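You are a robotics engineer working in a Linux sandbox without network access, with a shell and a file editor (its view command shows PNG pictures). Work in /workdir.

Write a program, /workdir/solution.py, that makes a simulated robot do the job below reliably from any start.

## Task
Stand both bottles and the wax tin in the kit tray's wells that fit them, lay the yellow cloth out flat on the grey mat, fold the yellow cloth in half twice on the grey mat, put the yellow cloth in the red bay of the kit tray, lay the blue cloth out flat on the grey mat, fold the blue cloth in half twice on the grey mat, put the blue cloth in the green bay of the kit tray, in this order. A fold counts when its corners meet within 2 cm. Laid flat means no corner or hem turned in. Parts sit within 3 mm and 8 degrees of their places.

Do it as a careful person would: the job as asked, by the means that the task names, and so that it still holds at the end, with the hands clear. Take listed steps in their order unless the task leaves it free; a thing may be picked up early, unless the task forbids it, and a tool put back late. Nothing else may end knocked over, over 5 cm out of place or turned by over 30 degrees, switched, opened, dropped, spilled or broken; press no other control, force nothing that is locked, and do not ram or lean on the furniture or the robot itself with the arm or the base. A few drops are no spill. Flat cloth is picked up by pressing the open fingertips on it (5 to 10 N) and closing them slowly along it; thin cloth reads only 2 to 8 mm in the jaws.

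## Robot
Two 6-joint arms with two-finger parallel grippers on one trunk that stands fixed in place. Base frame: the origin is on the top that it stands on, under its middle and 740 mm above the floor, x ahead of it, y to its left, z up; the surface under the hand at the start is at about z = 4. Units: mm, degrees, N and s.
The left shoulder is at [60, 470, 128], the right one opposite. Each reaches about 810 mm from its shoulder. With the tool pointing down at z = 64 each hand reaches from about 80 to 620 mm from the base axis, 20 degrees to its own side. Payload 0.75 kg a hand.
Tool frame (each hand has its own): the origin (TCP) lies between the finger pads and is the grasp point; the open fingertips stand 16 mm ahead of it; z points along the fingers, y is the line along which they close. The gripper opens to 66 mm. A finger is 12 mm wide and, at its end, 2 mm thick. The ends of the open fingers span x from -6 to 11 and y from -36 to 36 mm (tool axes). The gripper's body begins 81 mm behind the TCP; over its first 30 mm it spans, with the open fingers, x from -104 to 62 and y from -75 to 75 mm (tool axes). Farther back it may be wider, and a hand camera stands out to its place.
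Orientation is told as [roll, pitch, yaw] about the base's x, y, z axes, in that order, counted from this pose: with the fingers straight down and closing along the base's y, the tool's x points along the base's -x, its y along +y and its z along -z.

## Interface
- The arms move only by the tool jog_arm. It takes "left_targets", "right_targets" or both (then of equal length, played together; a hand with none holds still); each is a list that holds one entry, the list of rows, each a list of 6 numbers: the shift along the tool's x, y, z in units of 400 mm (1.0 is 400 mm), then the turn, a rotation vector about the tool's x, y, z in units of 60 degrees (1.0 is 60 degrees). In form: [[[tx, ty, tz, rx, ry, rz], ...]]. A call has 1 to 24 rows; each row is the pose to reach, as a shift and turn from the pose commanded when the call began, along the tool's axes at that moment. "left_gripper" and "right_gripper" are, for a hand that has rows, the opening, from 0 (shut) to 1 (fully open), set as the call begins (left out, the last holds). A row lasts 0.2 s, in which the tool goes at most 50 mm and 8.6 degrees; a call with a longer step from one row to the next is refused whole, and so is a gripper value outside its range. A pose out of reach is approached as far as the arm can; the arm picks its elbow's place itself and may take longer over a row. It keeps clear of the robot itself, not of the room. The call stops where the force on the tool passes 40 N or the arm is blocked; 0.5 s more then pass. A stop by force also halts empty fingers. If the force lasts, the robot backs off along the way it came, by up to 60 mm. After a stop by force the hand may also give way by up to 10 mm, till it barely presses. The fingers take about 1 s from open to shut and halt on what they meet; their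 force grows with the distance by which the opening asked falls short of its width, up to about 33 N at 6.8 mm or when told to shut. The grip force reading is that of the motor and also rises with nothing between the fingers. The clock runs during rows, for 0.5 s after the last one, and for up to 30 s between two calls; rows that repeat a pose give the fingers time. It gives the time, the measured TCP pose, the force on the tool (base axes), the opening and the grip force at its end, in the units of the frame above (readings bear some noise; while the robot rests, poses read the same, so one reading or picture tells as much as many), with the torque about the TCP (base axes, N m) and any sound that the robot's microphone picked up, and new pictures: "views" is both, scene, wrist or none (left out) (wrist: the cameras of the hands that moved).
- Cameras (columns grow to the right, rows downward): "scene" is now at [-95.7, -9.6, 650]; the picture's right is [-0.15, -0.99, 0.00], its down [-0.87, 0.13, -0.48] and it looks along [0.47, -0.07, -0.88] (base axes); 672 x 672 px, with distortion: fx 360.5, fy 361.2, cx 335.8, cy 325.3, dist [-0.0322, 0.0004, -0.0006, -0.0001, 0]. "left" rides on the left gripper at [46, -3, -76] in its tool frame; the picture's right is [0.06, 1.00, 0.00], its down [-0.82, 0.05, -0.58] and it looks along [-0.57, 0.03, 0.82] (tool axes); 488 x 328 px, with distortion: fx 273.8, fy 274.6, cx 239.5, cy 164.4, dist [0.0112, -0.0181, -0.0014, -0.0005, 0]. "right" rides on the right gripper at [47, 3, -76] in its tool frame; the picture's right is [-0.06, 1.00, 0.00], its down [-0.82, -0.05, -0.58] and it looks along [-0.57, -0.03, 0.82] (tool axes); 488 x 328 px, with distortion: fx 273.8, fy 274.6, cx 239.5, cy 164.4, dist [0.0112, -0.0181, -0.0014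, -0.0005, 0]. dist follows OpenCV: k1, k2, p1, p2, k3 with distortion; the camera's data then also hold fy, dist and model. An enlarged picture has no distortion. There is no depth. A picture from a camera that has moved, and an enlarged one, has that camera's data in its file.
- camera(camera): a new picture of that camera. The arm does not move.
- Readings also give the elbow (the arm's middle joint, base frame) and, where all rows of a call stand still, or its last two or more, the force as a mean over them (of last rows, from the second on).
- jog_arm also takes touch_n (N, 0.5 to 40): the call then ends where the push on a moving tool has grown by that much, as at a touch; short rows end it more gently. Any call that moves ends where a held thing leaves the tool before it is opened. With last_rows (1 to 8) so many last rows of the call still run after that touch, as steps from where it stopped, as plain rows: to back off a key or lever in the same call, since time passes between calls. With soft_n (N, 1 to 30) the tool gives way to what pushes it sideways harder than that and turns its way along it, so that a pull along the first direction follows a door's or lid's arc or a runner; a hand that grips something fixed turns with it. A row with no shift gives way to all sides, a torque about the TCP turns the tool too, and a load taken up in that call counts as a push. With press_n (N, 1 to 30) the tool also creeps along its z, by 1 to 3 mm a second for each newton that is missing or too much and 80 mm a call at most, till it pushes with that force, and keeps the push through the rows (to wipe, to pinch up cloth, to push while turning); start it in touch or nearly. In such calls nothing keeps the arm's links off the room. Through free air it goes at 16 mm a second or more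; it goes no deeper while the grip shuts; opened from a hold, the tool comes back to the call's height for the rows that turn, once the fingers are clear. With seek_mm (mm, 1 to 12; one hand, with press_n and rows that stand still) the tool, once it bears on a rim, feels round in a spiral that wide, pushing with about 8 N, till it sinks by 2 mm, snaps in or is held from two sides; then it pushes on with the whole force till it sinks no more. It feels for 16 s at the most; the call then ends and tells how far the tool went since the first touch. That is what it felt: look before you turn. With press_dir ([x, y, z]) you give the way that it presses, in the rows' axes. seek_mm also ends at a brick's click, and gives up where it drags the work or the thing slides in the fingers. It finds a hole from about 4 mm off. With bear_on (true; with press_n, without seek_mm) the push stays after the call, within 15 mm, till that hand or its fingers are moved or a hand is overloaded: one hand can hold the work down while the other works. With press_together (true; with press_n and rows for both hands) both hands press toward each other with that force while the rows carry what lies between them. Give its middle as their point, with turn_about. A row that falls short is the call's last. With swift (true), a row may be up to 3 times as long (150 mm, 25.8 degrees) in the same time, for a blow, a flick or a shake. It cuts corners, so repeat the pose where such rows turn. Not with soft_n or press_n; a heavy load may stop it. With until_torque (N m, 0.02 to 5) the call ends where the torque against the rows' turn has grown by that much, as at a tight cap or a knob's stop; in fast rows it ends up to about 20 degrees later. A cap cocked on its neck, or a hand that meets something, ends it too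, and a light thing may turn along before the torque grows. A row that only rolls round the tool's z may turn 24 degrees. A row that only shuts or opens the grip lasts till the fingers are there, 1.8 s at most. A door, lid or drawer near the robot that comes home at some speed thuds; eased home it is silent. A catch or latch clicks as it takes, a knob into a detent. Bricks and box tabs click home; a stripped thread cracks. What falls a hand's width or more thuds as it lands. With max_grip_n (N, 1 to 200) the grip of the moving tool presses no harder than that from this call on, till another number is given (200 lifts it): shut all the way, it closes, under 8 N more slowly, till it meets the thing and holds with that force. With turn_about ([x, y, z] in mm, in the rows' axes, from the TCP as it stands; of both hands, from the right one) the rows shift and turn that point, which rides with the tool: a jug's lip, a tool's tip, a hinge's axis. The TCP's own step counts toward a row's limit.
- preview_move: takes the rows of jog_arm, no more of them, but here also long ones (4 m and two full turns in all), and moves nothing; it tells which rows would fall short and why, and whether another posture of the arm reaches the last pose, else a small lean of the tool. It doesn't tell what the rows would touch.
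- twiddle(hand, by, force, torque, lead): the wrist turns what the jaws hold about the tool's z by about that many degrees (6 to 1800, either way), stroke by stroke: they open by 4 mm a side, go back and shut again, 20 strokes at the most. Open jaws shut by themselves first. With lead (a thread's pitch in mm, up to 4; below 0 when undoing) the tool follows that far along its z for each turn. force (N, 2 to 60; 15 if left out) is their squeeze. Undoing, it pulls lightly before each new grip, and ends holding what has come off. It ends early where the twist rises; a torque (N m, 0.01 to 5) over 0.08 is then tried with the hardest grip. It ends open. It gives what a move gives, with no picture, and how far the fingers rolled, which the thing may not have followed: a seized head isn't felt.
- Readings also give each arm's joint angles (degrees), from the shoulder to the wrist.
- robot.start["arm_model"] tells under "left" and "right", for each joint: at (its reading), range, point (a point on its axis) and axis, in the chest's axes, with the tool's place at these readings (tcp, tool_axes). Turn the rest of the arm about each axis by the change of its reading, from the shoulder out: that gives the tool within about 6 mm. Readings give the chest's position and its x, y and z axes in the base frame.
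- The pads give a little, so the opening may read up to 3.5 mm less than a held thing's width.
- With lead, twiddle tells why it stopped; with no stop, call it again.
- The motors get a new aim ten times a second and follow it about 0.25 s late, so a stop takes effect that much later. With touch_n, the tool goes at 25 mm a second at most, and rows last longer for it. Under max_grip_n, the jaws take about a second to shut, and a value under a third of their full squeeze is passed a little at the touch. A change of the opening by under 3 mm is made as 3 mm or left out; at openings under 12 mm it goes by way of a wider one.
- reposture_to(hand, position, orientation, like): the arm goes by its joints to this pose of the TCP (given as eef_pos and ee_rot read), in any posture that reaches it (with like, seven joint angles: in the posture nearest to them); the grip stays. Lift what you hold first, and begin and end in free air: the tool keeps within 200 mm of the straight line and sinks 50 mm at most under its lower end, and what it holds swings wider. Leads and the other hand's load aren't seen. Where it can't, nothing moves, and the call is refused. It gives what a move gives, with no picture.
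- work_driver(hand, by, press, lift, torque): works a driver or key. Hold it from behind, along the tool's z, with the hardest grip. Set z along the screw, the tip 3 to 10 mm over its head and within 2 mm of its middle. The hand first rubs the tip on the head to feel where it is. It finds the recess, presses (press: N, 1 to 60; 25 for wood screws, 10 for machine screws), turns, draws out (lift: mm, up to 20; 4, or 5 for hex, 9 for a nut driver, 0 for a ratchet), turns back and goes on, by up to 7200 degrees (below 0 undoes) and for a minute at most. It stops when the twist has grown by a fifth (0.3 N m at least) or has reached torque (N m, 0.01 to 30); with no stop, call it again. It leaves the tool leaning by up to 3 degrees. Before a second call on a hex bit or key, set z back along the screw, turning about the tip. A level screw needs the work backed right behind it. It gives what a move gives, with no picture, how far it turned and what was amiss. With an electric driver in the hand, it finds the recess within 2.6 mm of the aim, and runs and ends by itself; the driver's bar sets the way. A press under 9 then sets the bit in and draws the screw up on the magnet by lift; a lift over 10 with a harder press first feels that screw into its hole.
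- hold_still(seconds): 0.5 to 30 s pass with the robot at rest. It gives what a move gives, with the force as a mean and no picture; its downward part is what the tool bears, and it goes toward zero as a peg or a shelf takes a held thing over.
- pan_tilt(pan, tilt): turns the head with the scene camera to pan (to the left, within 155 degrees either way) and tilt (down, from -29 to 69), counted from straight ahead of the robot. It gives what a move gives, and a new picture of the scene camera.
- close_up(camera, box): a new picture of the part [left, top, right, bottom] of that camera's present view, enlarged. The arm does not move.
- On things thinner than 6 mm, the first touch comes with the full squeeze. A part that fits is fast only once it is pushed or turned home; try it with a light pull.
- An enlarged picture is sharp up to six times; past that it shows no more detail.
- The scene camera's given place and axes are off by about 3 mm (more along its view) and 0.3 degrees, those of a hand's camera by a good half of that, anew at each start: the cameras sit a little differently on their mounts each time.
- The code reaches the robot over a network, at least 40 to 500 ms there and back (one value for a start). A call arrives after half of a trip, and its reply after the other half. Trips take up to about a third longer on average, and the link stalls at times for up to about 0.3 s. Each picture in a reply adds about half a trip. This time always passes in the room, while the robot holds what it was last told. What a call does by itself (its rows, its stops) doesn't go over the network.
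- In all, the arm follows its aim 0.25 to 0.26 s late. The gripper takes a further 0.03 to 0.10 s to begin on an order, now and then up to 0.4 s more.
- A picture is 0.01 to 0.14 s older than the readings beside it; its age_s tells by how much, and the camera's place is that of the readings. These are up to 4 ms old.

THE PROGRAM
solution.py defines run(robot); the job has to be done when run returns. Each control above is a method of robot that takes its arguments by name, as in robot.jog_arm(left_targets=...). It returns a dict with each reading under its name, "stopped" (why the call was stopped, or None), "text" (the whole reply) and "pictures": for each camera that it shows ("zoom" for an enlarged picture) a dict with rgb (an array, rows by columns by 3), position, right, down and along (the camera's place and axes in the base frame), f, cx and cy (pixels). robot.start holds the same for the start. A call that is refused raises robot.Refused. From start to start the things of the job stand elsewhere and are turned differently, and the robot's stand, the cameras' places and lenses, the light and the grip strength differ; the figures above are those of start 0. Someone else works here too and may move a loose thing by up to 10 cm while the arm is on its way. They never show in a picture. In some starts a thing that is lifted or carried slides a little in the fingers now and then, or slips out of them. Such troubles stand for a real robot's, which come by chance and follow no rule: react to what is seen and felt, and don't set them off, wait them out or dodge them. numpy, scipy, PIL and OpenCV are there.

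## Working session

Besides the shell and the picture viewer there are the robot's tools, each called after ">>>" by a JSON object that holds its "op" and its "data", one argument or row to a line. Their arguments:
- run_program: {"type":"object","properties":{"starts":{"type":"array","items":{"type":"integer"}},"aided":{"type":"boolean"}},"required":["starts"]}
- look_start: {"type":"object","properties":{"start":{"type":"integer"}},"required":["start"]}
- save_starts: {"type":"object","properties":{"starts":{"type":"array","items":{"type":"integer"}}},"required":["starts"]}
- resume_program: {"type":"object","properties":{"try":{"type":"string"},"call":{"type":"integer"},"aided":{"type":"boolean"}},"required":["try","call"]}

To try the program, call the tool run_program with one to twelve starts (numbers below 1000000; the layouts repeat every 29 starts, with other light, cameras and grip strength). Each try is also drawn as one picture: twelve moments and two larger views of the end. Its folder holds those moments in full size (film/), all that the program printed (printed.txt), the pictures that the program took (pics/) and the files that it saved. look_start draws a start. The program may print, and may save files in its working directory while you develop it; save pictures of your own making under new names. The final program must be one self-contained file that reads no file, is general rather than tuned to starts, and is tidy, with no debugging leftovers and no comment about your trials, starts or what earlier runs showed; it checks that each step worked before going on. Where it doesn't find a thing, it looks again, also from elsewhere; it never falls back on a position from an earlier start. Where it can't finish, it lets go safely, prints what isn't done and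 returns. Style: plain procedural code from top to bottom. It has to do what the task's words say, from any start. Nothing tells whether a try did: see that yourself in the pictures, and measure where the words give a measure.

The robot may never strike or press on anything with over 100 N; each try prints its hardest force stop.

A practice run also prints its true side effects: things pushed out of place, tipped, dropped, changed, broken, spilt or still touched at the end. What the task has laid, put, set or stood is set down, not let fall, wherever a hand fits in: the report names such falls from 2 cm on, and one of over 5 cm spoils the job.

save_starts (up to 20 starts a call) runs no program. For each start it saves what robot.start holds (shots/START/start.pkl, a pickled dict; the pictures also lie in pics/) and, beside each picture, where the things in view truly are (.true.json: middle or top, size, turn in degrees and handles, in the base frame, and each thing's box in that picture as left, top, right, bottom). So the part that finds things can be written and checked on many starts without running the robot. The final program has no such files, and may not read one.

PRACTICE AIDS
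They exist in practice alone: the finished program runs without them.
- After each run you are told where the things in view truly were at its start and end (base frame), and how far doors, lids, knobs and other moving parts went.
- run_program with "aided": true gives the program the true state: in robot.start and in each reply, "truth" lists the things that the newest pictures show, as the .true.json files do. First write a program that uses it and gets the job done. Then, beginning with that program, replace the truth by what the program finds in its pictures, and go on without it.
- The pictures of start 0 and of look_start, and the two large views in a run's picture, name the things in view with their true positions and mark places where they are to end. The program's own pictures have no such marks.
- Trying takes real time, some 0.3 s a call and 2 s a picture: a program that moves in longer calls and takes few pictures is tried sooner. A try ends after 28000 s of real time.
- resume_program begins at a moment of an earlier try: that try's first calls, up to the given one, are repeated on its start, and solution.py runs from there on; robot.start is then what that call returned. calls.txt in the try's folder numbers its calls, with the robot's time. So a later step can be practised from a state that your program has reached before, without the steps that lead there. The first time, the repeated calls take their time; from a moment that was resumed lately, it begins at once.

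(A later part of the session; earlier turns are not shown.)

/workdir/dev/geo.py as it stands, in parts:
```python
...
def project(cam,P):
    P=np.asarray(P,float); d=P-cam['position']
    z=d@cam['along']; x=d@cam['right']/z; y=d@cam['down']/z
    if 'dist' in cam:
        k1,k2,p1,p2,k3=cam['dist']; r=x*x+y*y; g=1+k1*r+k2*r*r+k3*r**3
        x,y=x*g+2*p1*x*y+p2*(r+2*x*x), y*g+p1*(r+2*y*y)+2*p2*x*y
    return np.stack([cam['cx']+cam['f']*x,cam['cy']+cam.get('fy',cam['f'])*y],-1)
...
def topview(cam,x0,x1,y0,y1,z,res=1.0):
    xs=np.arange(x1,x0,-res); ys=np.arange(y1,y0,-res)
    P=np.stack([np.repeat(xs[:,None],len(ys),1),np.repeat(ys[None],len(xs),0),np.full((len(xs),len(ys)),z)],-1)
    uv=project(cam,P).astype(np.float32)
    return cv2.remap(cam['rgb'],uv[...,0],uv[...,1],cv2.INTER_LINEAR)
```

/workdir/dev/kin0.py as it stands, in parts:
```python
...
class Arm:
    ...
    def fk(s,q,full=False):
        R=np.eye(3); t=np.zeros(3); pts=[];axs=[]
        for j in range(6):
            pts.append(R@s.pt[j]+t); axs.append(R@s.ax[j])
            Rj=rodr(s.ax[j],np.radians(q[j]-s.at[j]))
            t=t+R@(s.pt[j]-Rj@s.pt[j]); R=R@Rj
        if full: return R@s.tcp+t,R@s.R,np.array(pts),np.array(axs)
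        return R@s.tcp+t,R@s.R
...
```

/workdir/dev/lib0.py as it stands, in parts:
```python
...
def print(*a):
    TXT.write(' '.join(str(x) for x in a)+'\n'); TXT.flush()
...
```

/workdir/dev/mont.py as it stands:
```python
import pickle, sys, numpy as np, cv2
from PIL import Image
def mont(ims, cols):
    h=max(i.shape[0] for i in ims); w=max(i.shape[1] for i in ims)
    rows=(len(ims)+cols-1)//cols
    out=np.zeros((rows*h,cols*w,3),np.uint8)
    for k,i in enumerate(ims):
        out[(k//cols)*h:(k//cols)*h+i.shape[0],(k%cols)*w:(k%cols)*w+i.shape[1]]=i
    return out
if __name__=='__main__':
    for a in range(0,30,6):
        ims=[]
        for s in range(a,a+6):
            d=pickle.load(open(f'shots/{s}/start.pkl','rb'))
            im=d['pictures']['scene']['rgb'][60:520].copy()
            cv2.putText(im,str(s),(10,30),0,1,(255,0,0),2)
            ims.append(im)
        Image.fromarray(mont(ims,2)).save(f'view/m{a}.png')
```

>>> {"op": "run_program", "data": {
  "starts": [1,2,3,4,6,7],
  "aided": true
}}

```text
start 1: the program ran to its end; ended at 175 s after 58 calls; force stops 0; side effects: none; picture: runs/008_start1/film.png
truly, at the start (base frame, mm): white polish bottle middle [180.0, -535.0, 55.0], turned 179.0 degrees; lemon oil bottle middle [386.0, -569.0, 43.0], turned -100.0 degrees; wax tin middle [266.0, -517.0, 17.0], turned 173.0 degrees; yellow cloth middle [287.0, 342.0, 17.0], its own corners [[278.0, 355.0, 1.0], [223.0, 269.0, 18.0], [318.0, 224.0, 1.0], [360.0, 449.0, 5.0]], 41% lying open; grey mat top [395.0, -10.0, 4.0], turned -90.0 degrees; red bay of the kit tray top [317.0, -297.0, 5.0], turned -90.0 degrees; blue cloth middle [554.0, 245.0, 14.0], its own corners [[470.0, 299.0, 1.0], [526.0, 255.0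, 1.0], [649.0, 195.0, 1.0], [645.0, 319.0, 1.0]], 30% lying open; green bay of the kit tray top [494.0, -297.0, 5.0], turned -90.0 degrees; kit tray middle [405.0, -330.0, 12.0], turned -90.0 degrees
truly, at the end (base frame, mm): white polish bottle middle [180.0, -535.0, 55.0], turned 179.0 degrees; lemon oil bottle middle [386.0, -569.0, 43.0], turned -100.0 degrees; wax tin middle [266.0, -517.0, 17.0], turned 173.0 degrees; yellow cloth middle [287.0, 342.0, 17.0], its own corners [[278.0, 355.0, 1.0], [223.0, 269.0, 18.0], [318.0, 224.0, 1.0], [360.0, 449.0, 5.0]], 41% lying open; grey mat top [395.0, -10.0, 4.0], turned -90.0 degrees; red bay of the kit tray top [317.0, -297.0, 5.0], turned -90.0 degrees; blue cloth middle [554.0, 245.0, 14.0], its own corners [[470.0, 299.0, 1.0], [526.0, 255.0, 1.0], [649.0, 195.0, 1.0], [645.0, 319.0, 1.0]], 30% lying open; green bay of the kit tray top [494.0, -297.0, 5.0], turned -90.0 degrees; kit tray middle [405.0, -330.0, 12.0], turned -90.0 degrees

start 2: the program ran to its end; ended at 186 s after 58 calls; force stops 0; side effects: none; picture: runs/008_start2/film.png
truly, at the start (base frame, mm): white polish bottle middle [421.0, -581.0, 55.0], turned -85.0 degrees; lemon oil bottle middle [308.0, -534.0, 43.0], turned -30.0 degrees; wax tin middle [533.0, -538.0, 17.0], turned -53.0 degrees; yellow cloth middle [279.0, 255.0, 16.0], its own corners [[252.0, 277.0, 1.0], [199.0, 187.0, 2.0], [284.0, 133.0, 27.0], [386.0, 299.0, 4.0]], 40% lying open; grey mat top [395.0, -10.0, 4.0], turned -90.0 degrees; red bay of the kit tray top [316.0, -297.0, 5.0], turned -90.0 degrees; blue cloth middle [582.0, 227.0, 14.0], its own corners [[503.0, 284.0, 1.0], [554.0, 233.0, 1.0], [691.0, 173.0, 1.0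], [640.0, 319.0, 1.0]], 32% lying open; green bay of the kit tray top [493.0, -297.0, 5.0], turned -90.0 degrees; kit tray middle [405.0, -330.0, 12.0], turned -90.0 degrees
truly, at the end (base frame, mm): white polish bottle middle [421.0, -581.0, 55.0], turned -85.0 degrees; lemon oil bottle middle [308.0, -534.0, 43.0], turned -30.0 degrees; wax tin middle [533.0, -538.0, 17.0], turned -53.0 degrees; yellow cloth middle [279.0, 255.0, 16.0], its own corners [[252.0, 277.0, 1.0], [199.0, 187.0, 2.0], [284.0, 133.0, 27.0], [386.0, 299.0, 4.0]], 40% lying open; grey mat top [395.0, -10.0, 4.0], turned -90.0 degrees; red bay of the kit tray top [316.0, -297.0, 5.0], turned -90.0 degrees; blue cloth middle [582.0, 227.0, 14.0], its own corners [[503.0, 284.0, 1.0], [554.0, 233.0, 1.0], [691.0, 173.0, 1.0], [640.0, 319.0, 1.0]], 32% lying open; green bay of the kit tray top [493.0, -297.0, 5.0], turned -90.0 degrees; kit tray middle [405.0, -330.0, 12.0], turned -90.0 degrees

start 3: the program ran to its end; ended at 177 s after 59 calls; force stops 0; side effects: none; picture: runs/008_start3/film.png
truly, at the start (base frame, mm): white polish bottle middle [267.0, -634.0, 55.0], turned 23.0 degrees; lemon oil bottle middle [460.0, -589.0, 43.0], turned 18.0 degrees; wax tin middle [583.0, -597.0, 17.0], turned -161.0 degrees; yellow cloth middle [246.0, 256.0, 15.0], its own corners [[248.0, 259.0, 1.0], [169.0, 234.0, 30.0], [237.0, 137.0, 1.0], [350.0, 284.0, 2.0]], 39% lying open; grey mat top [395.0, -60.0, 4.0], turned -90.0 degrees; red bay of the kit tray top [316.0, -347.0, 5.0], turned -90.0 degrees; blue cloth middle [548.0, 212.0, 15.0], its own corners [[459.0, 218.0, 1.0], [532.0, 197.0, 1.0], [639.0, 176.0, 1.0], [615.0, 298.0, 1.0]], 29%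 lying open; green bay of the kit tray top [493.0, -347.0, 5.0], turned -90.0 degrees; kit tray middle [405.0, -380.0, 12.0], turned -90.0 degrees
truly, at the end (base frame, mm): white polish bottle middle [267.0, -634.0, 55.0], turned 23.0 degrees; lemon oil bottle middle [460.0, -589.0, 43.0], turned 18.0 degrees; wax tin middle [583.0, -597.0, 17.0], turned -161.0 degrees; yellow cloth middle [246.0, 256.0, 15.0], its own corners [[248.0, 259.0, 1.0], [169.0, 234.0, 30.0], [237.0, 137.0, 1.0], [350.0, 284.0, 2.0]], 39% lying open; grey mat top [395.0, -60.0, 4.0], turned -90.0 degrees; red bay of the kit tray top [316.0, -347.0, 5.0], turned -90.0 degrees; blue cloth middle [548.0, 212.0, 15.0], its own corners [[459.0, 218.0, 1.0], [532.0, 197.0, 1.0], [639.0, 176.0, 1.0], [615.0, 298.0, 1.0]], 29% lying open; green bay of the kit tray top [493.0, -347.0, 5.0], turned -90.0 degrees; kit tray middle [405.0, -380.0, 12.0], turned -90.0 degrees

start 4: the program ran to its end; ended at 168 s after 58 calls; force stops 0; side effects: none; picture: runs/008_start4/film.png
truly, at the start (base frame, mm): white polish bottle middle [380.0, -519.0, 55.0], turned 83.0 degrees; lemon oil bottle middle [202.0, -551.0, 43.0], turned 93.0 degrees; wax tin middle [645.0, -528.0, 17.0], turned -30.0 degrees; yellow cloth middle [286.0, 326.0, 14.0], its own corners [[270.0, 340.0, 1.0], [186.0, 272.0, 2.0], [279.0, 204.0, 1.0], [377.0, 380.0, 1.0]], 43% lying open; grey mat top [395.0, -10.0, 4.0], turned -90.0 degrees; red bay of the kit tray top [316.0, -297.0, 5.0], turned -90.0 degrees; blue cloth middle [549.0, 260.0, 17.0], its own corners [[480.0, 307.0, 1.0], [532.0, 247.0, 1.0], [611.0, 166.0, 1.0], [550.0, 234.0, 42.0]], 25% lying open; green bay of the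 kit tray top [493.0, -297.0, 5.0], turned -90.0 degrees; kit tray middle [405.0, -330.0, 12.0], turned -90.0 degrees
truly, at the end (base frame, mm): white polish bottle middle [380.0, -519.0, 55.0], turned 83.0 degrees; lemon oil bottle middle [202.0, -551.0, 43.0], turned 93.0 degrees; wax tin middle [645.0, -528.0, 17.0], turned -30.0 degrees; yellow cloth middle [286.0, 326.0, 14.0], its own corners [[270.0, 340.0, 1.0], [186.0, 272.0, 2.0], [279.0, 204.0, 1.0], [377.0, 380.0, 1.0]], 43% lying open; grey mat top [395.0, -10.0, 4.0], turned -90.0 degrees; red bay of the kit tray top [316.0, -297.0, 5.0], turned -90.0 degrees; blue cloth middle [549.0, 260.0, 17.0], its own corners [[480.0, 307.0, 1.0], [532.0, 247.0, 1.0], [611.0, 166.0, 1.0], [550.0, 234.0, 42.0]], 25% lying open; green bay of the kit tray top [493.0, -297.0, 5.0], turned -90.0 degrees; kit tray middle [405.0, -330.0, 12.0], turned -90.0 degrees

start 6: the program ran to its end; ended at 180 s after 59 calls; force stops 0; side effects: none; picture: runs/008_start6/film.png
truly, at the start (base frame, mm): white polish bottle middle [371.0, -511.0, 55.0], turned -114.0 degrees; lemon oil bottle middle [472.0, -568.0, 43.0], turned 166.0 degrees; wax tin middle [204.0, -515.0, 17.0], turned -61.0 degrees; yellow cloth middle [264.0, 292.0, 15.0], its own corners [[224.0, 283.0, 1.0], [223.0, 194.0, 2.0], [325.0, 186.0, 8.0], [317.0, 374.0, 1.0]], 42% lying open; grey mat top [395.0, -10.0, 4.0], turned -90.0 degrees; red bay of the kit tray top [316.0, -297.0, 5.0], turned -90.0 degrees; blue cloth middle [568.0, 302.0, 15.0], its own corners [[482.0, 286.0, 1.0], [562.0, 287.0, 1.0], [677.0, 333.0, 1.0], [564.0, 417.0, 1.0]], 32% lying open; green bay of the kit tray top [493.0, -297.0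, 5.0], turned -90.0 degrees; kit tray middle [405.0, -330.0, 12.0], turned -90.0 degrees
truly, at the end (base frame, mm): white polish bottle middle [371.0, -511.0, 55.0], turned -114.0 degrees; lemon oil bottle middle [472.0, -568.0, 43.0], turned 166.0 degrees; wax tin middle [204.0, -515.0, 17.0], turned -61.0 degrees; yellow cloth middle [264.0, 292.0, 15.0], its own corners [[224.0, 283.0, 1.0], [223.0, 194.0, 2.0], [325.0, 186.0, 8.0], [317.0, 374.0, 1.0]], 42% lying open; grey mat top [395.0, -10.0, 4.0], turned -90.0 degrees; red bay of the kit tray top [316.0, -297.0, 5.0], turned -90.0 degrees; blue cloth middle [568.0, 302.0, 15.0], its own corners [[482.0, 286.0, 1.0], [562.0, 287.0, 1.0], [677.0, 333.0, 1.0], [564.0, 417.0, 1.0]], 32% lying open; green bay of the kit tray top [493.0, -297.0, 5.0], turned -90.0 degrees; kit tray middle [405.0, -330.0, 12.0], turned -90.0 degrees

start 7: the program ran to its end; ended at 183 s after 58 calls; force stops 0; side effects: none; picture: runs/008_start7/film.png
truly, at the start (base frame, mm): white polish bottle middle [375.0, -566.0, 55.0], turned -136.0 degrees; lemon oil bottle middle [516.0, -588.0, 43.0], turned 52.0 degrees; wax tin middle [211.0, -581.0, 17.0], turned 179.0 degrees; yellow cloth middle [177.0, 240.0, 17.0], its own corners [[174.0, 234.0, 1.0], [105.0, 203.0, 21.0], [241.0, 139.0, 1.0], [244.0, 333.0, 1.0]], 37% lying open; grey mat top [345.0, -60.0, 4.0], turned -90.0 degrees; red bay of the kit tray top [266.0, -347.0, 5.0], turned -90.0 degrees; blue cloth middle [478.0, 209.0, 13.0], its own corners [[403.0, 249.0, 3.0], [473.0, 192.0, 0.0], [562.0, 168.0, 1.0], [550.0, 290.0, 14.0]], 26% lying open; green bay of the kit tray top [443.0, -347.0, 5.0], turned -90.0 degrees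; kit tray middle [355.0, -380.0, 12.0], turned -90.0 degrees
truly, at the end (base frame, mm): white polish bottle middle [375.0, -566.0, 55.0], turned -136.0 degrees; lemon oil bottle middle [516.0, -588.0, 43.0], turned 52.0 degrees; wax tin middle [211.0, -581.0, 17.0], turned 179.0 degrees; yellow cloth middle [177.0, 240.0, 17.0], its own corners [[174.0, 234.0, 1.0], [105.0, 203.0, 21.0], [241.0, 139.0, 1.0], [244.0, 333.0, 1.0]], 37% lying open; grey mat top [345.0, -60.0, 4.0], turned -90.0 degrees; red bay of the kit tray top [266.0, -347.0, 5.0], turned -90.0 degrees; blue cloth middle [478.0, 209.0, 13.0], its own corners [[403.0, 249.0, 3.0], [473.0, 192.0, 0.0], [562.0, 168.0, 1.0], [550.0, 290.0, 14.0]], 26% lying open; green bay of the kit tray top [443.0, -347.0, 5.0], turned -90.0 degrees; kit tray middle [355.0, -380.0, 12.0], turned -90.0 degrees
```

```bash
cd /workdir; python3 - <<'E'
import pickle,glob,time
for f in sorted(glob.glob('runs/*/log.pkl'))[-6:]:
    L=pickle.load(open(f,'rb')); print(f,len(L),time.strftime('%X',time.gmtime(L[0]['wall'])),time.strftime('%X',time.gmtime(L[-1]['wall'])),[d['stopped'] for d in L if d['stopped']])
E
```

```text
runs/008_start1/log.pkl 59 21:51:53 21:54:15 []
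runs/008_start2/log.pkl 59 21:52:00 21:54:27 []
runs/008_start3/log.pkl 60 21:52:01 21:54:21 []
runs/008_start4/log.pkl 59 21:51:53 21:54:13 []
runs/008_start6/log.pkl 60 21:51:57 21:54:21 []
runs/008_start7/log.pkl 59 21:52:01 21:54:25 []
```

```bash
cd /workdir; cat > dev/t2.py <<'E'
import pickle,numpy as np,cv2
from geo import *
from mont import mont
L=pickle.load(open('runs/008_start1/log.pkl','rb'))
c=L[4]['pictures']['zoom']
im=topview(c,205,605,-480,-180,23,0.4)
cv2.imwrite('view/a.png',mont([im,c['rgb']],2)[...,::-1])
g=im.astype(float)
def prof(v,name,x1,res=0.4):
    v=cv2.GaussianBlur(v[None],(0,0),0.8)[0]; d=np.linalg.norm(np.gradient(v,axis=0),axis=1)
    print(name,[(round(x1-i*res,1),int(d[i])) for i in range(1,len(d)-1) if d[i]>3.5 and d[i]>=d[i-1] and d[i]>d[i+1]])
prof(g[:,280:320].mean(1),'x through bays',605)
prof(g[250:300].mean(0),'y through green',-180)
prof(g[650:700].mean(0),'y through red',-180)
prof(g[:,605:611].mean(1),'x wells',605)
E
python3 dev/t2.py
```

```text
x through bays [(594.6, 4), (592.2, 41), (588.2, 9), (585.4, 19), (568.6, 15), (413.4, 44), (410.2, 8), (407.4, 29), (395.4, 16), (237.8, 4), (235.8, 49), (230.2, 15), (228.2, 27), (226.6, 10), (225.4, 17), (223.4, 20), (220.6, 35)]
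y through green [(-187.2, 4), (-188.8, 32), (-190.4, 4), (-192.0, 7), (-194.4, 21), (-200.4, 43), (-368.8, 13), (-377.6, 31), (-379.6, 5), (-449.2, 5), (-451.2, 51)]
y through red [(-190.0, 25), (-193.2, 4), (-195.6, 22), (-201.2, 43), (-203.2, 5), (-368.0, 4), (-369.6, 20), (-378.8, 30), (-380.4, 3), (-450.4, 6), (-452.0, 64)]
x wells [(595.8, 4), (592.6, 53), (591.0, 11), (542.6, 13), (539.4, 25), (504.6, 31), (427.4, 6), (423.8, 24), (421.0, 4), (417.8, 5), (414.2, 3), (398.6, 21), (328.6, 9), (325.4, 34), (323.4, 4), (318.6, 3), (315.0, 5), (309.8, 4), (307.4, 6), (276.2, 28), (232.6, 6), (231.0, 16), (228.6, 3), (226.6, 3), (224.6, 3), (221.0, 29)]
```

View /workdir/view/a.png

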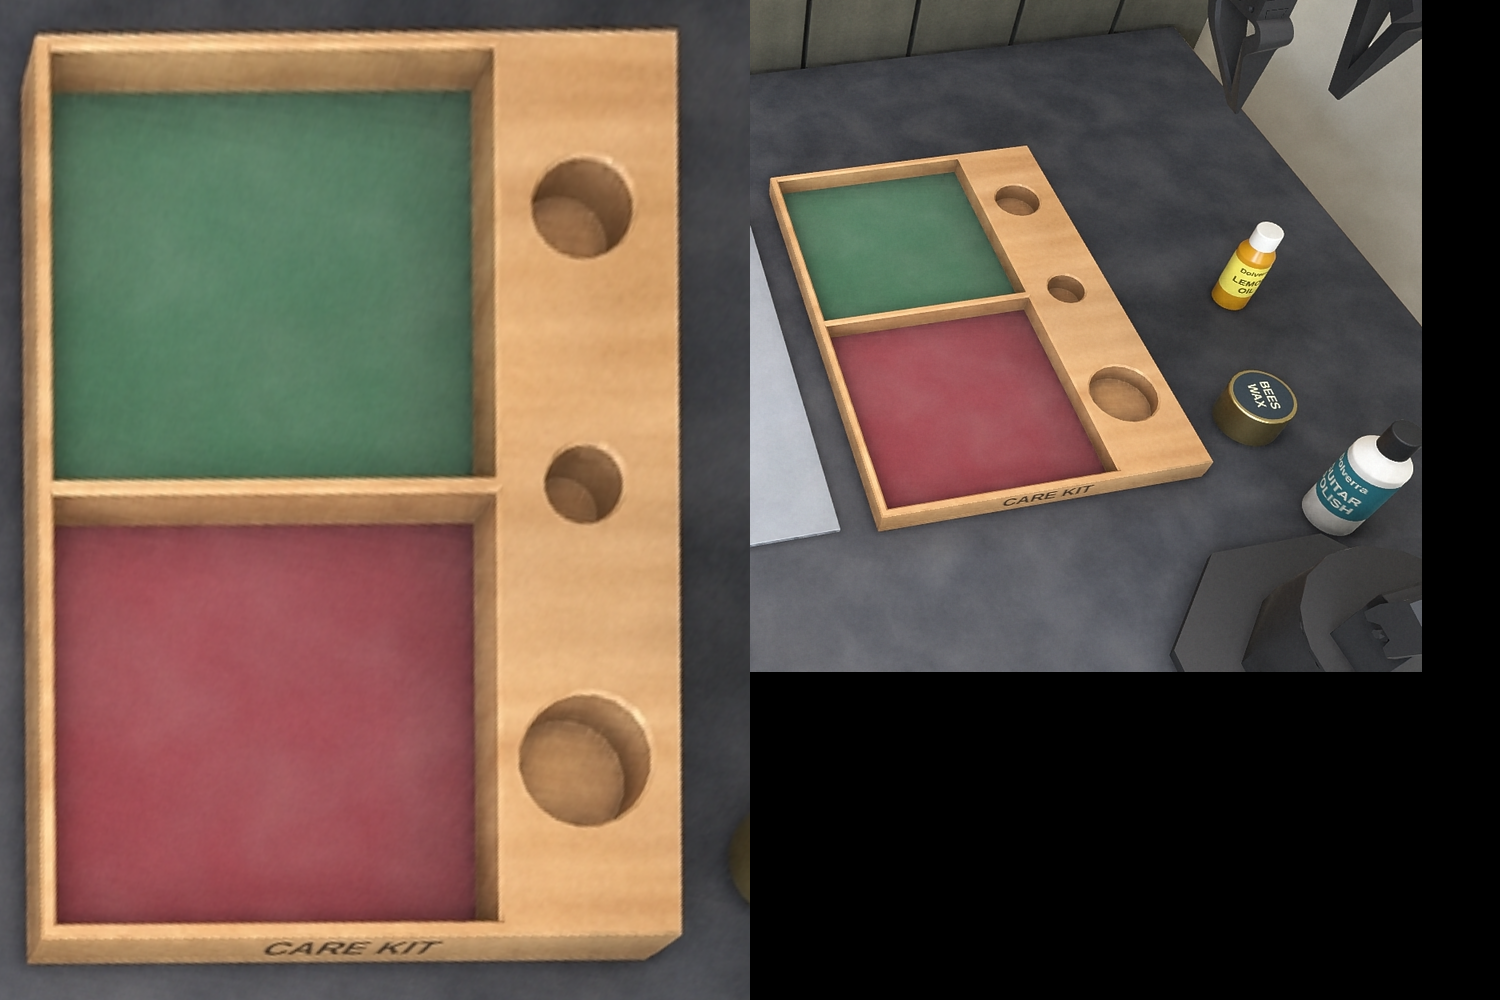

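```bash
cd /workdir; cat > dev/edge.py <<'E'
import numpy as np, cv2
from scipy.spatial.transform import Rotation as Rot
from geo import *
def classes(rgb):
    im=cv2.GaussianBlur(rgb.astype(np.float32),(0,0),0.6)+1
    s=im[::4,::4].reshape(-1,3); v=s.max(1); grey=s[((v-s.min(1))<0.25*v)&(v>45)&(v<245)]
    if len(grey)>100:
        g=np.median(grey/grey.mean(1,keepdims=True),0)/[0.99,0.99,1.02]; im=im/g.astype(np.float32)
    hsv=cv2.cvtColor(im/255,cv2.COLOR_RGB2HSV); h,s,v=hsv[...,0],hsv[...,1],hsv[...,2]
    lab=np.zeros(h.shape,np.uint8)
    lab[s<0.28]=1
    lab[(h>15)&(h<40)&(s>0.3)&(v>0.2)]=2
    lab[((h>330)|(h<5))&(s>0.3)&(v>0.15)]=3
    lab[(h>110)&(h<175)&(s>0.2)&(v>0.15)]=4
    return im,lab
# segments: (corner a, corner b, z of top, z of foot, kind) with the solid on the left
def box_edges(cx,cy,sx,sy,top,foot,kind,hollow=False,step=8):
    C=np.array([[1,1],[-1,1],[-1,-1],[1,-1],[1,1]])*[sx/2,sy/2]+[cx,cy]
    out=[]
    for a,b in zip(C[:-1],C[1:]):
        n=np.linalg.norm(b-a); t=(b-a)/n; o=np.array([t[1],-t[0]])*(-1 if hollow else 1)
        m=18 if hollow else 8
        for p in np.linspace(a+m*t,b-m*t,int(n/step)): out.append([*p,*o,top,foot,kind])
    return np.array(out)
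MAT=box_edges(0,0,330,330,4,0,0)
TRAY=np.vstack([box_edges(0,0,360,256,23,0,2),box_edges(-88.5,33.5,171,177,23,5,3,True),box_edges(88.5,33.5,171,177,23,5,4,True)])
def place(E,pose):
    c,s=np.cos(pose[2]),np.sin(pose[2]); M=np.array([[c,s],[-s,c]])
    E=E.copy(); E[:,:2]=E[:,:2]@M+pose[:2]; E[:,2:4]=E[:,2:4]@M
    return E
def outline(E,eye):
    facing=((eye[:2]-E[:,:2])*E[:,2:4]).sum(1)>0
    P=np.c_[E[:,:2],np.where(facing,E[:,5],E[:,4])]
    return P,np.c_[E[:,2:4],np.zeros(len(E))],facing
def finger_mask(cam):
    m=np.zeros(cam['rgb'].shape[:2],np.uint8)
    for poly in([(0,118),(155,92),(163,135),(110,328),(0,328)],[(488,118),(322,92),(314,135),(372,328),(488,328)]):
        cv2.fillPoly(m,[np.array(poly)],1)
    return m>0
def match(cam,im,lab,E,w,hide=None):
    P,O,facing=outline(E,cam['position'])
    d=P-cam['position']; ok=d@cam['along']>0.55*np.linalg.norm(d,axis=1)
    T=np.cross(O,[0,0,1]); u=project(cam,P); t=project(cam,P+T)-u; o=project(cam,P+O)-u
    n=np.c_[t[:,1],-t[:,0]]; n/=np.linalg.norm(n,axis=1)[:,None]+1e-9; n*=np.sign((n*o).sum(1))[:,None]
    k=np.arange(-w-3,w+3.01,0.5)
    uv=(u[:,None]+k[None,:,None]*n[:,None]).clip(-1e4,1e4).astype(np.float32)
    H,W=lab.shape
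    inside=(uv[...,0]>1)&(uv[...,0]<W-2)&(uv[...,1]>1)&(uv[...,1]<H-2)
    c=cv2.remap(im,uv[...,0],uv[...,1],cv2.INTER_LINEAR); l=cv2.remap(lab,uv[...,0],uv[...,1],cv2.INTER_NEAREST)
    if hide is not None: inside&=cv2.remap(hide.astype(np.uint8),uv[...,0],uv[...,1],cv2.INTER_NEAREST)==0
    kind=E[:,6].astype(int)
    wt=np.array([[.33,.33,.33],[0,0,0],[1,0,-1],[0,1,-.6],[1.,-.8,0]])[kind]
    f=(c*wt[:,None]).sum(2)
    g=f[:,5:-7]-f[:,7:-5]
    a,b=l[:,1:-11],l[:,11:-1]
    va,vb=c[:,1:-11].mean(2),c[:,11:-1].mean(2)
    K=kind[:,None]
    good=np.where(K==0,(a==1)&(b==1)&(va>1.3*vb),np.where(K==2,(a==2)&(b!=2)&(b!=3)&(b!=4),(a==2)&(b==K)))
    good&=inside[:,:-12]&inside[:,12:]
    sc=np.where(good,g,0); i=sc.argmax(1).clip(1,g.shape[1]-2); r=np.arange(len(E))
    y0,y1,y2=g[r,i-1],g[r,i],g[r,i+1]
    ok&=(sc[r,i]>4)&(y1>=y0)&(y1>=y2)
    off=k[6:-6][i]+0.5*0.5*(y0-y2)/np.minimum(y0-2*y1+y2,-1e-6)
    return P[ok],(u+n*off[:,None])[ok],n[ok],np.flatnonzero(ok)
def moved(cam,x):
    R=Rot.from_rotvec(x[3:6]).as_matrix()
    return dict(cam,position=cam['position']+x[:3],right=R@cam['right'],down=R@cam['down'],along=R@cam['along'])
def fit_cam(cam,E,hide=None,widths=(35,20,8,4,3)):
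    from scipy.optimize import least_squares
    im,lab=classes(cam['rgb']); x=np.zeros(6)
    for w in widths:
        P,u,n,idx=match(moved(cam,x),im,lab,E,w,hide)
        if len(P)<15: return None
        def res(x): return np.r_[((project(moved(cam,x),P)-u)*n).sum(1),x[:3]/(8 if w>10 else 30),x[3:]/0.1]
        s=least_squares(res,x,loss='cauchy',f_scale=max(0.4,w/8),x_scale=[1,1,1,.003,.003,.003]); x=s.x
    r=res(x)[:-6]
    return x,r,P,u,n,idx,s.jac
E
cat > dev/t3.py <<'E'
import pickle,glob,numpy as np,cv2
from edge import *
from mont import mont
out={}
for f in sorted(glob.glob('runs/008_*/log.pkl')):
    L=pickle.load(open(f,'rb')); T={t['name']:t for d in L[:5] for t in d['truth']}
    E=np.vstack([place(MAT,np.r_[T['grey mat']['top'][:2],0]),place(TRAY,np.r_[T['kit tray']['centre'][:2],0])])
    ims=[];D=[]
    for d in L:
        if d['tag']=='cal':
            for h,c in d['pictures'].items():
                z=fit_cam(c,E,finger_mask(c))
                if z is None: continue
                x,r,P,u,n,idx,jac=z; im=c['rgb'].copy()
                for q,e in zip(project(moved(c,x),P),r): cv2.circle(im,(int(round(q[0])),int(round(q[1]))),1,(0,255,255) if abs(e)<0.7 else (255,0,0),-1)
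                ims.append(im)
                sd=np.sqrt(np.diag(np.linalg.inv(jac.T@jac)))*.3
                if f.endswith('start1/log.pkl'): print(h,np.round(x[:3],1),np.round(np.degrees(x[3:]),1),len(r),round(np.median(abs(r)),2),np.round(sd[:3],1))
                D.append(dict(h=h,cam={k:v for k,v in c.items() if k!='rgb'},x=x,r=r,P=P,u=u,n=n,kind=E[idx,6],q=d[h+'_joint angles'],pos=d[h+'_eef_pos'],rot=d[h+'_ee_rot'],F=d[h+'_ft_force'],sd=sd))
    out[f]=({k:v for k,v in L[0].items() if k!='pictures'},D)
    if f.endswith('start1/log.pkl'): cv2.imwrite('view/a.png',mont(ims[::6],3)[...,::-1])
pickle.dump(out,open('dev/cal.pkl','wb'))
E
time python3 dev/t3.py | awk 'NR%2==1'
```

```text
right [ 2.4  3.7 -0.5] [-0.6 -0.   0.7] 120 0.09 [0.3 0.3 0.3]
right [-6.3  2.6  1.9] [-0.9 -0.9  0.7] 144 0.22 [0.6 0.3 0.3]
right [-0.4  0.6 -2.6] [ 0.  -0.5  0.5] 228 0.16 [0.5 0.3 0.3]
right [-0.2  9.4 -2.4] [-1.4 -0.3  0.7] 129 0.15 [0.7 0.6 0.1]
right [ 0.7  1.5 -2. ] [ 0.  -0.5  0.9] 82 0.19 [0.9 0.2 0.4]
right [ 3.7  1.  -2. ] [-0.8 -0.1  0.6] 144 0.15 [0.4 0.6 0.3]
right [-1.1 -0.7 -1. ] [-0.5 -0.1  1. ] 162 0.24 [0.3 0.1 0.2]
right [ 3.5 28.1 14. ] [-5.1  1.2  1.1] 99 0.56 [0.5 1.4 0.6]
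right [ 0.1  3.7 -0.5] [-0.4 -0.1  0.6] 240 0.17 [0.3 0.5 0.2]
right [-8.4  1.1 -3. ] [-0.6 -1.5  0.5] 100 0.19 [1.5 0.4 0.8]
right [ 1.8 -1.3 -0.3] [-0.3 -0.   0.8] 187 0.18 [0.3 0.2 0.4]
right [-4.3  5.9 -5.9] [-1.1 -1.4  0.6] 132 0.19 [0.4 0.4 0.3]
right [-0.9  2.  -1.8] [ 0.  -0.7  0.8] 74 0.1 [0.9 0.5 0.5]
left [ -0.4 -12.9   5.4] [ 3.5 -2.8  0.2] 57 0.07 [1.2 1.6 0.6]
left [ 1.7 -8.2 -8.4] [ 4.  -3.   0.1] 114 0.1 [0.7 0.8 0.6]
left [ 1.8 -9.6 -0.8] [ 4.1 -2.4 -0.5] 41 0.11 [9.  6.2 8.6]
left [ 2.4 -6.6  0.2] [ 2.9 -3.8 -1.1] 89 0.07 [1.  0.4 0.8]
left [  1.7  -7.1 -10.9] [ 2.8 -4.6 -0.5] 115 0.16 [0.4 0.8 1. ]
left [  0.1 -12.3  -3.4] [ 4.4 -2.3 -0.1] 52 0.09 [8.7 9.  9.7]
left [ 2.7 -8.3  1.3] [ 4.3 -1.7 -1.3] 49 0.08 [9.4 4.  8.6]
left [ 0.5 -9.1  2. ] [ 3.7 -2.8 -1.4] 84 0.21 [1.3 0.3 0.5]
left [ -0.9 -10.1  -8.1] [ 3.9 -2.9  1. ] 109 0.15 [0.7 0.7 0.3]
left [ 5.2 -4.6 -1.6] [ 2.8 -3.7 -1.6] 254 0.14 [0.2 0.1 0.3]
left [ 4.7 -5.6 -1.7] [ 2.7 -4.1 -1.8] 49 0.06 [0.3 0.6 1. ]
left [ 0.4 -3.1 -1.3] [ 4.4 -0.7 -1.8] 232 0.13 [0.5 0.2 0.4]
left [ 0.3 -8.7 -9.5] [ 4.1 -3.   0.2] 103 0.18 [0.6 0.8 0.3]
real	0m33.358s
user	0m32.523s
sys	0m1.027s
```

View /workdir/view/a.png

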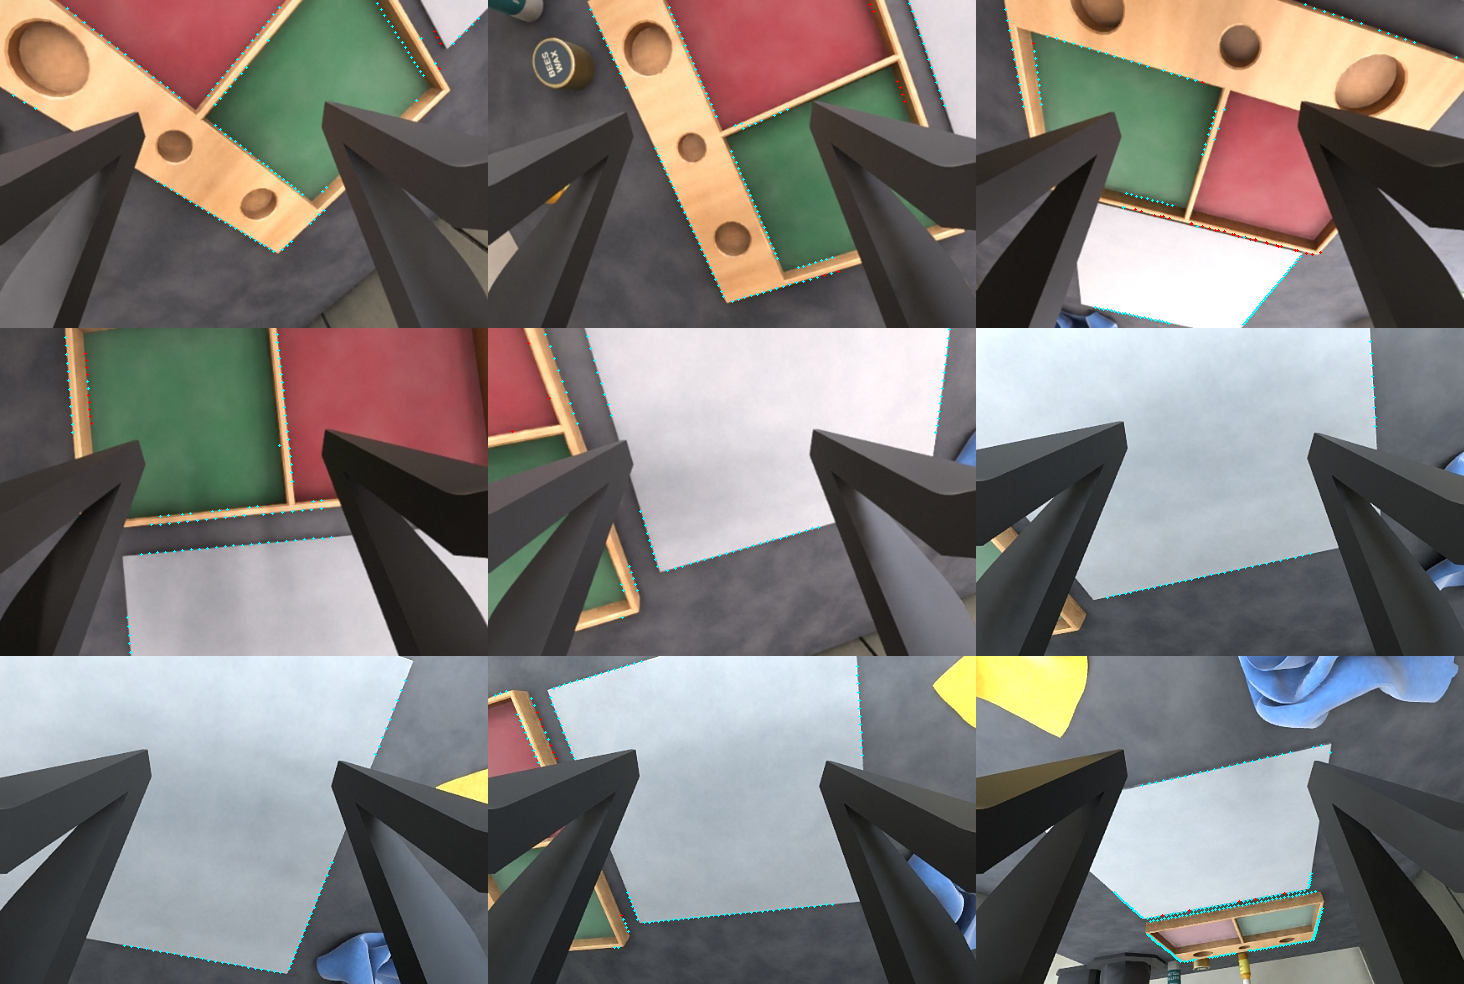

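```bash
cd /workdir; cat > dev/t4.py <<'E'
import pickle,sys,numpy as np
from edge import *
from scipy.optimize import least_squares
exec(open('dev/kin0.py').read())
np.set_printoptions(linewidth=200,suppress=True,precision=2)
out=pickle.load(open('dev/cal.pkl','rb'))
R0=np.diag([-1.,1.,-1.])
def rot(rpy): return Rot.from_euler('xyz',rpy,degrees=True).as_matrix()@R0
def torques(A,q):
    p,R,pts,axs=A.fk(q,True)
    ms=[(1,(pts[1]+pts[2])/2,0.8),(2,(pts[2]+pts[3])/2,0.32),(3,(pts[3]+pts[4])/2,0.41),(4,(pts[4]+pts[5])/2,0.1),(5,p+R@[10,0,-105],0.65)]
    t=np.zeros(6)
    for j in range(6):
        for k,c,m in ms:
            if k>=j: t[j]+=np.cross(c-pts[j],[0,0,-9.81*m])@axs[j]/1000
    return t
def feats(A,d,prevq):
    q=np.array(d['q'])[J]; p,R,pts,axs=A.fk(q,True); c=d['cam']['position']
    Jc=np.vstack([np.cross(axs,c-pts).T,axs.T])*np.pi/180
    t=torques(A,q)
    F={}
    F['off']=Jc
    F['grav']=Jc[:,1:5]*t[1:5]
    F['sign']=Jc[:,3:6]*np.tanh(t[3:6]/0.02)
    F['dir']=Jc*np.sign(q-prevq)
    F['mount']=np.block([[R,np.zeros((3,3))],[np.zeros((3,3)),R*np.pi/180]])
    F['base']=np.vstack([np.eye(3),np.zeros((3,3))])
    F['scale']=Jc*np.radians(q-[0,0,90,0,60,0])
    F['tilt']=np.vstack([np.cross(np.eye(3)[:2],c-pts[0]).T,np.eye(3)[:2].T])*np.pi/180
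    return F,t
PRI=dict(off=3,grav=3,sign=1,dir=1,mount=np.array([2,2,2,.2,.2,.2]),base=2,scale=1,tilt=.5)
for use in (['off'],['off','mount','base'],['off','mount','base','grav'],['off','mount','base','grav','sign'],['off','mount','base','grav','sign','dir'],['off','mount','base','grav','sign','dir','scale','tilt']):
  print(use); allr=[]
  for f,(st,D) in out.items():
    for h in('left','right'):
        A=Arm(st,h); rows=[];ys=[];prev=np.array(st[h+'_joint angles'])[J];W=[]
        for d in D:
            if d['h']!=h: continue
            F,t=feats(A,d,prev); prev=np.array(d['q'])[J]
            if d['sd'][:3].max()>1.2 or np.median(abs(d['r']))>0.3: continue
            rows.append(np.hstack([F[k] for k in use])); ys.append(d['x']); W.append(1/np.hypot(d['sd'],[.5,.5,.5,.002,.002,.002]))
        pr=np.concatenate([np.ones(F[k].shape[1])*PRI[k] for k in use])
        X=np.vstack(rows);y=np.concatenate(ys);w=np.concatenate(W)
        s=least_squares(lambda b:np.r_[(X@b-y)*w,b/pr],np.zeros(len(pr)),loss='soft_l1',f_scale=2)
        r=(X@s.x-y).reshape(-1,6)*[1,1,1,57.3,57.3,57.3]; allr.append(r)
        if len(use)==int(sys.argv[1]):
            print(f[5:15],h,len(ys),np.median(abs(r),0)*1.48); i=0
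            print('      ',*[(k,s.x[(i:=i+F[k].shape[1])-F[k].shape[1]:i].round(2).tolist()) for k in use])
  print('  robust sd',np.median(abs(np.vstack(allr)),0)*1.48)
E
python3 dev/t4.py 6
```

```text
['off']
  robust sd [1.78 2.31 1.48 0.3  0.23 0.13]
['off', 'mount', 'base']
  robust sd [0.93 1.07 1.11 0.19 0.16 0.1 ]
['off', 'mount', 'base', 'grav']
  robust sd [0.95 1.16 1.07 0.18 0.16 0.1 ]
['off', 'mount', 'base', 'grav', 'sign']
  robust sd [0.98 1.12 1.06 0.18 0.16 0.09]
['off', 'mount', 'base', 'grav', 'sign', 'dir']
008_start1 left 15 [1.04 0.54 0.89 0.13 0.18 0.11]
       ('off', [1.14, 0.85, -1.04, -4.7, 0.69, 0.38]) ('mount', [-0.09, -0.61, 0.33, -0.23, -0.13, 0.0]) ('base', [1.28, -5.27, 0.83]) ('grav', [-0.03, 0.22, -0.59, 0.51]) ('sign', [0.14, -0.03, 0.04]) ('dir', [-0.01, 0.08, 0.03, -0.04, 0.0, 0.04])
008_start1 right 23 [1.16 1.98 1.43 0.38 0.26 0.1 ]
       ('off', [0.55, -0.17, 0.32, -0.55, -0.02, -0.19]) ('mount', [0.28, 2.79, 1.28, -0.19, -0.02, -0.02]) ('base', [2.11, -1.26, 0.36]) ('grav', [0.03, -0.07, 1.06, -0.34]) ('sign', [-0.19, 0.06, -0.09]) ('dir', [-0.03, -0.09, -0.02, 0.08, -0.06, -0.05])
008_start2 left 17 [0.37 1.13 0.48 0.06 0.08 0.05]
       ('off', [0.19, 0.4, -0.3, -0.73, -1.12, -0.04]) ('mount', [0.15, -0.42, -2.02, -0.21, -0.13, 0.01]) ('base', [-2.54, 0.74, 0.79]) ('grav', [-0.01, 0.06, 0.29, -0.06]) ('sign', [-0.02, 0.06, -0.02]) ('dir', [0.04, 0.02, 0.04, 0.0, 0.08, 0.01])
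008_start2 right 20 [0.76 1.39 1.07 0.28 0.19 0.07]
       ('off', [-0.37, 0.17, 0.28, 1.45, 1.59, 0.66]) ('mount', [-0.59, -0.36, 0.53, -0.18, -0.14, 0.01]) ('base', [6.39, -1.64, 0.59]) ('grav', [-0.05, -0.08, -0.13, 0.72]) ('sign', [0.02, -0.08, -0.04]) ('dir', [-0.01, -0.03, -0.08, 0.06, 0.02, -0.01])
008_start3 left 15 [1.16 0.36 0.47 0.16 0.12 0.08]
       ('off', [1.51, 1.25, -2.13, -5.24, -2.76, 1.94]) ('mount', [-1.85, -1.31, -1.09, -0.08, 0.17, 0.0]) ('base', [-13.61, -2.39, -0.73]) ('grav', [-0.02, 0.26, 0.06, -0.34]) ('sign', [0.02, -0.05, 0.11]) ('dir', [-0.09, 0.0, 0.04, -0.03, -0.0, -0.06])
008_start3 right 23 [0.5  0.77 1.29 0.28 0.23 0.11]
       ('off', [-0.17, -0.22, 1.02, 1.22, -0.14, -3.1]) ('mount', [1.54, -1.48, -1.47, -0.02, 0.5, -0.0]) ('base', [0.65, -2.31, -0.92]) ('grav', [-0.02, -0.31, 0.17, 0.9]) ('sign', [0.05, 0.06, -0.12]) ('dir', [0.01, -0.01, 0.04, 0.05, 0.11, -0.05])
008_start4 left 17 [0.72 1.06 1.38 0.13 0.11 0.07]
       ('off', [0.9, 0.65, 0.66, -3.21, 0.94, 0.15]) ('mount', [1.49, 0.99, -2.85, 0.0, -0.04, -0.01]) ('base', [2.18, -2.65, 0.67]) ('grav', [-0.01, -0.22, -0.83, -0.26]) ('sign', [0.06, -0.06, 0.03]) ('dir', [-0.02, -0.02, -0.02, -0.05, -0.03, -0.01])
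008_start4 right 23 [1.25 1.25 1.14 0.19 0.15 0.12]
       ('off', [0.09, 0.17, 0.07, 0.29, -1.6, -4.54]) ('mount', [-2.81, -0.47, 0.08, -0.25, -0.03, -0.01]) ('base', [-3.56, -0.59, 0.08]) ('grav', [-0.05, 0.05, -0.23, -0.3]) ('sign', [0.03, -0.02, 0.04]) ('dir', [0.03, -0.01, -0.01, 0.05, -0.02, 0.03])
008_start6 left 18 [1.   0.6  1.   0.1  0.1  0.13]
       ('off', [-0.2, 0.17, -1.14, 0.96, 0.49, -1.5]) ('mount', [-0.96, 3.34, -2.47, 0.11, 0.11, -0.01]) ('base', [1.7, 3.23, 0.96]) ('grav', [-0.02, 0.24, 0.63, -0.54]) ('sign', [-0.02, 0.09, -0.05]) ('dir', [-0.06, -0.03, -0.03, -0.01, -0.09, 0.03])
008_start6 right 24 [0.7  1.07 1.13 0.22 0.1  0.09]
       ('off', [0.01, -0.27, 0.54, 0.77, -0.91, 3.79]) ('mount', [-1.24, -0.91, 0.6, -0.15, 0.13, 0.02]) ('base', [-2.33, -0.85, 1.18]) ('grav', [0.02, -0.14, 0.3, -0.25]) ('sign', [0.11, 0.04, -0.17]) ('dir', [0.01, -0.02, -0.01, 0.06, -0.0, -0.02])
008_start7 left 23 [0.89 1.06 0.76 0.14 0.13 0.07]
       ('off', [-0.84, -0.64, 1.24, 2.22, 1.27, 0.3]) ('mount', [3.03, 0.29, -2.47, -0.07, 0.1, -0.01]) ('base', [7.07, -0.6, -1.9]) ('grav', [0.03, -0.26, 0.1, -0.13]) ('sign', [0.06, 0.08, -0.08]) ('dir', [-0.02, -0.03, 0.0, -0.0, 0.02, -0.04])
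008_start7 right 23 [1.31 2.17 1.11 0.29 0.2  0.13]
       ('off', [1.48, -0.03, -0.69, -4.59, 1.18, -0.41]) ('mount', [0.82, -0.95, -5.22, -0.03, -0.02, 0.01]) ('base', [6.4, 5.28, -3.05]) ('grav', [-0.04, 0.35, 0.95, -1.36]) ('sign', [-0.1, 0.14, 0.06]) ('dir', [-0.03, -0.03, -0.1, -0.01, -0.08, 0.0])
  robust sd [0.93 1.08 1.02 0.16 0.14 0.09]
['off', 'mount', 'base', 'grav', 'sign', 'dir', 'scale', 'tilt']
  robust sd [0.84 0.99 0.82 0.13 0.12 0.08]
```

```bash
cd /workdir; cat > dev/t5.py <<'E'
import pickle,sys,glob,numpy as np
from scipy.spatial.transform import Rotation as Rot
exec(open('dev/kin0.py').read())
np.set_printoptions(linewidth=200,suppress=True,precision=3)
R0=np.diag([-1.,1.,-1.])
def rot(rpy): return Rot.from_euler('xyz',rpy,degrees=True).as_matrix()@R0
for f in sorted(glob.glob('runs/008_*/log.pkl'))[:4]:
    L=pickle.load(open(f,'rb'))
    for h in('left','right'):
        A=Arm(L[0],h); X=[];Y=[];last=None
        for d in L:
            if d['tag']=='cal' and h in d['pictures']:
                q=np.array(d[h+'_joint angles'])[J]; p,R,pts,axs=A.fk(q,True)
                Jm=np.vstack([np.cross(axs,p-pts).T/1000,axs.T])
                tau=Jm.T@np.r_[d[h+'_ft_force'],d[h+'_torque']]
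                e=np.r_[(d['cmd'][h][0]-d[h+'_eef_pos'])/1000,Rot.from_matrix(d['cmd'][h][1]@rot(d[h+'_ee_rot']).T).as_rotvec()]
                X.append(tau);Y.append(np.degrees(np.linalg.solve(Jm,e)))
        X=np.array(X);Y=np.array(Y)
        k=[np.polyfit(X[:,j],Y[:,j],1) for j in range(6)]
        print(f[5:15],h,'deg/Nm',np.array([a[0] for a in k]),'c',np.array([a[1] for a in k]),'\n    res',np.array([np.std(Y[:,j]-np.polyval(k[j],X[:,j])) for j in range(6)]),'sdY',Y.std(0),'|tau|',np.median(abs(X),0))
E
python3 dev/t5.py
```

```text
008_start1 left deg/Nm [ 0.005  0.309 -0.137 -0.219  0.074 -2.342] c [ 0.042 -0.034 -0.391 -0.033  0.077  0.156] 
    res [0.217 0.604 0.269 0.274 0.217 0.342] sdY [0.217 0.679 0.531 0.28  0.279 0.354] |tau| [0.526 0.559 3.329 0.18  2.124 0.031]
008_start1 right deg/Nm [-0.101 -0.017 -0.11  -0.219 -0.009 -0.246] c [-0.241 -0.156 -0.019  0.45   0.068 -0.246] 
    res [0.25  0.421 0.231 0.217 0.349 0.257] sdY [0.261 0.421 0.394 0.226 0.35  0.257] |tau| [0.404 0.504 3.014 0.224 1.731 0.024]
008_start2 left deg/Nm [ 0.051  0.076 -0.081  0.201  0.015 -0.293] c [ 0.13  -0.284 -0.165 -0.069 -0.028 -0.016] 
    res [0.211 0.672 0.323 0.327 0.267 0.287] sdY [0.217 0.677 0.429 0.333 0.269 0.287] |tau| [0.524 0.879 3.557 0.208 2.411 0.029]
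008_start2 right deg/Nm [ 0.124 -0.211 -0.046 -0.137 -0.039  0.301] c [-0.018 -0.063  0.057  0.064 -0.039 -0.043] 
    res [0.21  0.496 0.319 0.229 0.296 0.246] sdY [0.218 0.522 0.348 0.231 0.306 0.246] |tau| [0.246 0.465 2.971 0.196 1.759 0.021]
008_start3 left deg/Nm [-0.009  0.095 -0.017 -0.331  0.02  -2.552] c [ 0.088 -0.381  0.288 -0.011 -0.19   0.016] 
    res [0.224 0.85  1.263 0.285 0.655 0.372] sdY [0.225 0.856 1.264 0.292 0.657 0.392] |tau| [0.716 0.583 3.17  0.167 2.495 0.047]
008_start3 right deg/Nm [ 0.011 -0.24  -0.078 -0.568 -0.018  1.544] c [-0.059  0.061  0.032  0.2    0.032 -0.086] 
    res [0.181 0.453 0.3   0.326 0.193 0.331] sdY [0.181 0.482 0.356 0.343 0.195 0.334] |tau| [0.313 0.638 2.66  0.14  1.714 0.022]
008_start4 left deg/Nm [ 0.086  0.118 -0.095  0.039  0.024 -3.706] c [-0.003  0.001 -0.179  0.169  0.02  -0.067] 
    res [0.202 0.709 0.63  0.288 0.367 0.322] sdY [0.212 0.72  0.712 0.288 0.372 0.352] |tau| [0.472 0.731 3.459 0.11  2.444 0.023]
008_start4 right deg/Nm [-0.046  0.156 -0.073 -0.493 -0.012 -1.689] c [ 0.037 -0.097 -0.13  -0.071  0.154  0.128] 
    res [0.211 0.525 0.557 0.4   0.417 0.402] sdY [0.213 0.536 0.6   0.43  0.417 0.408] |tau| [0.446 0.404 2.989 0.208 1.746 0.034]
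```

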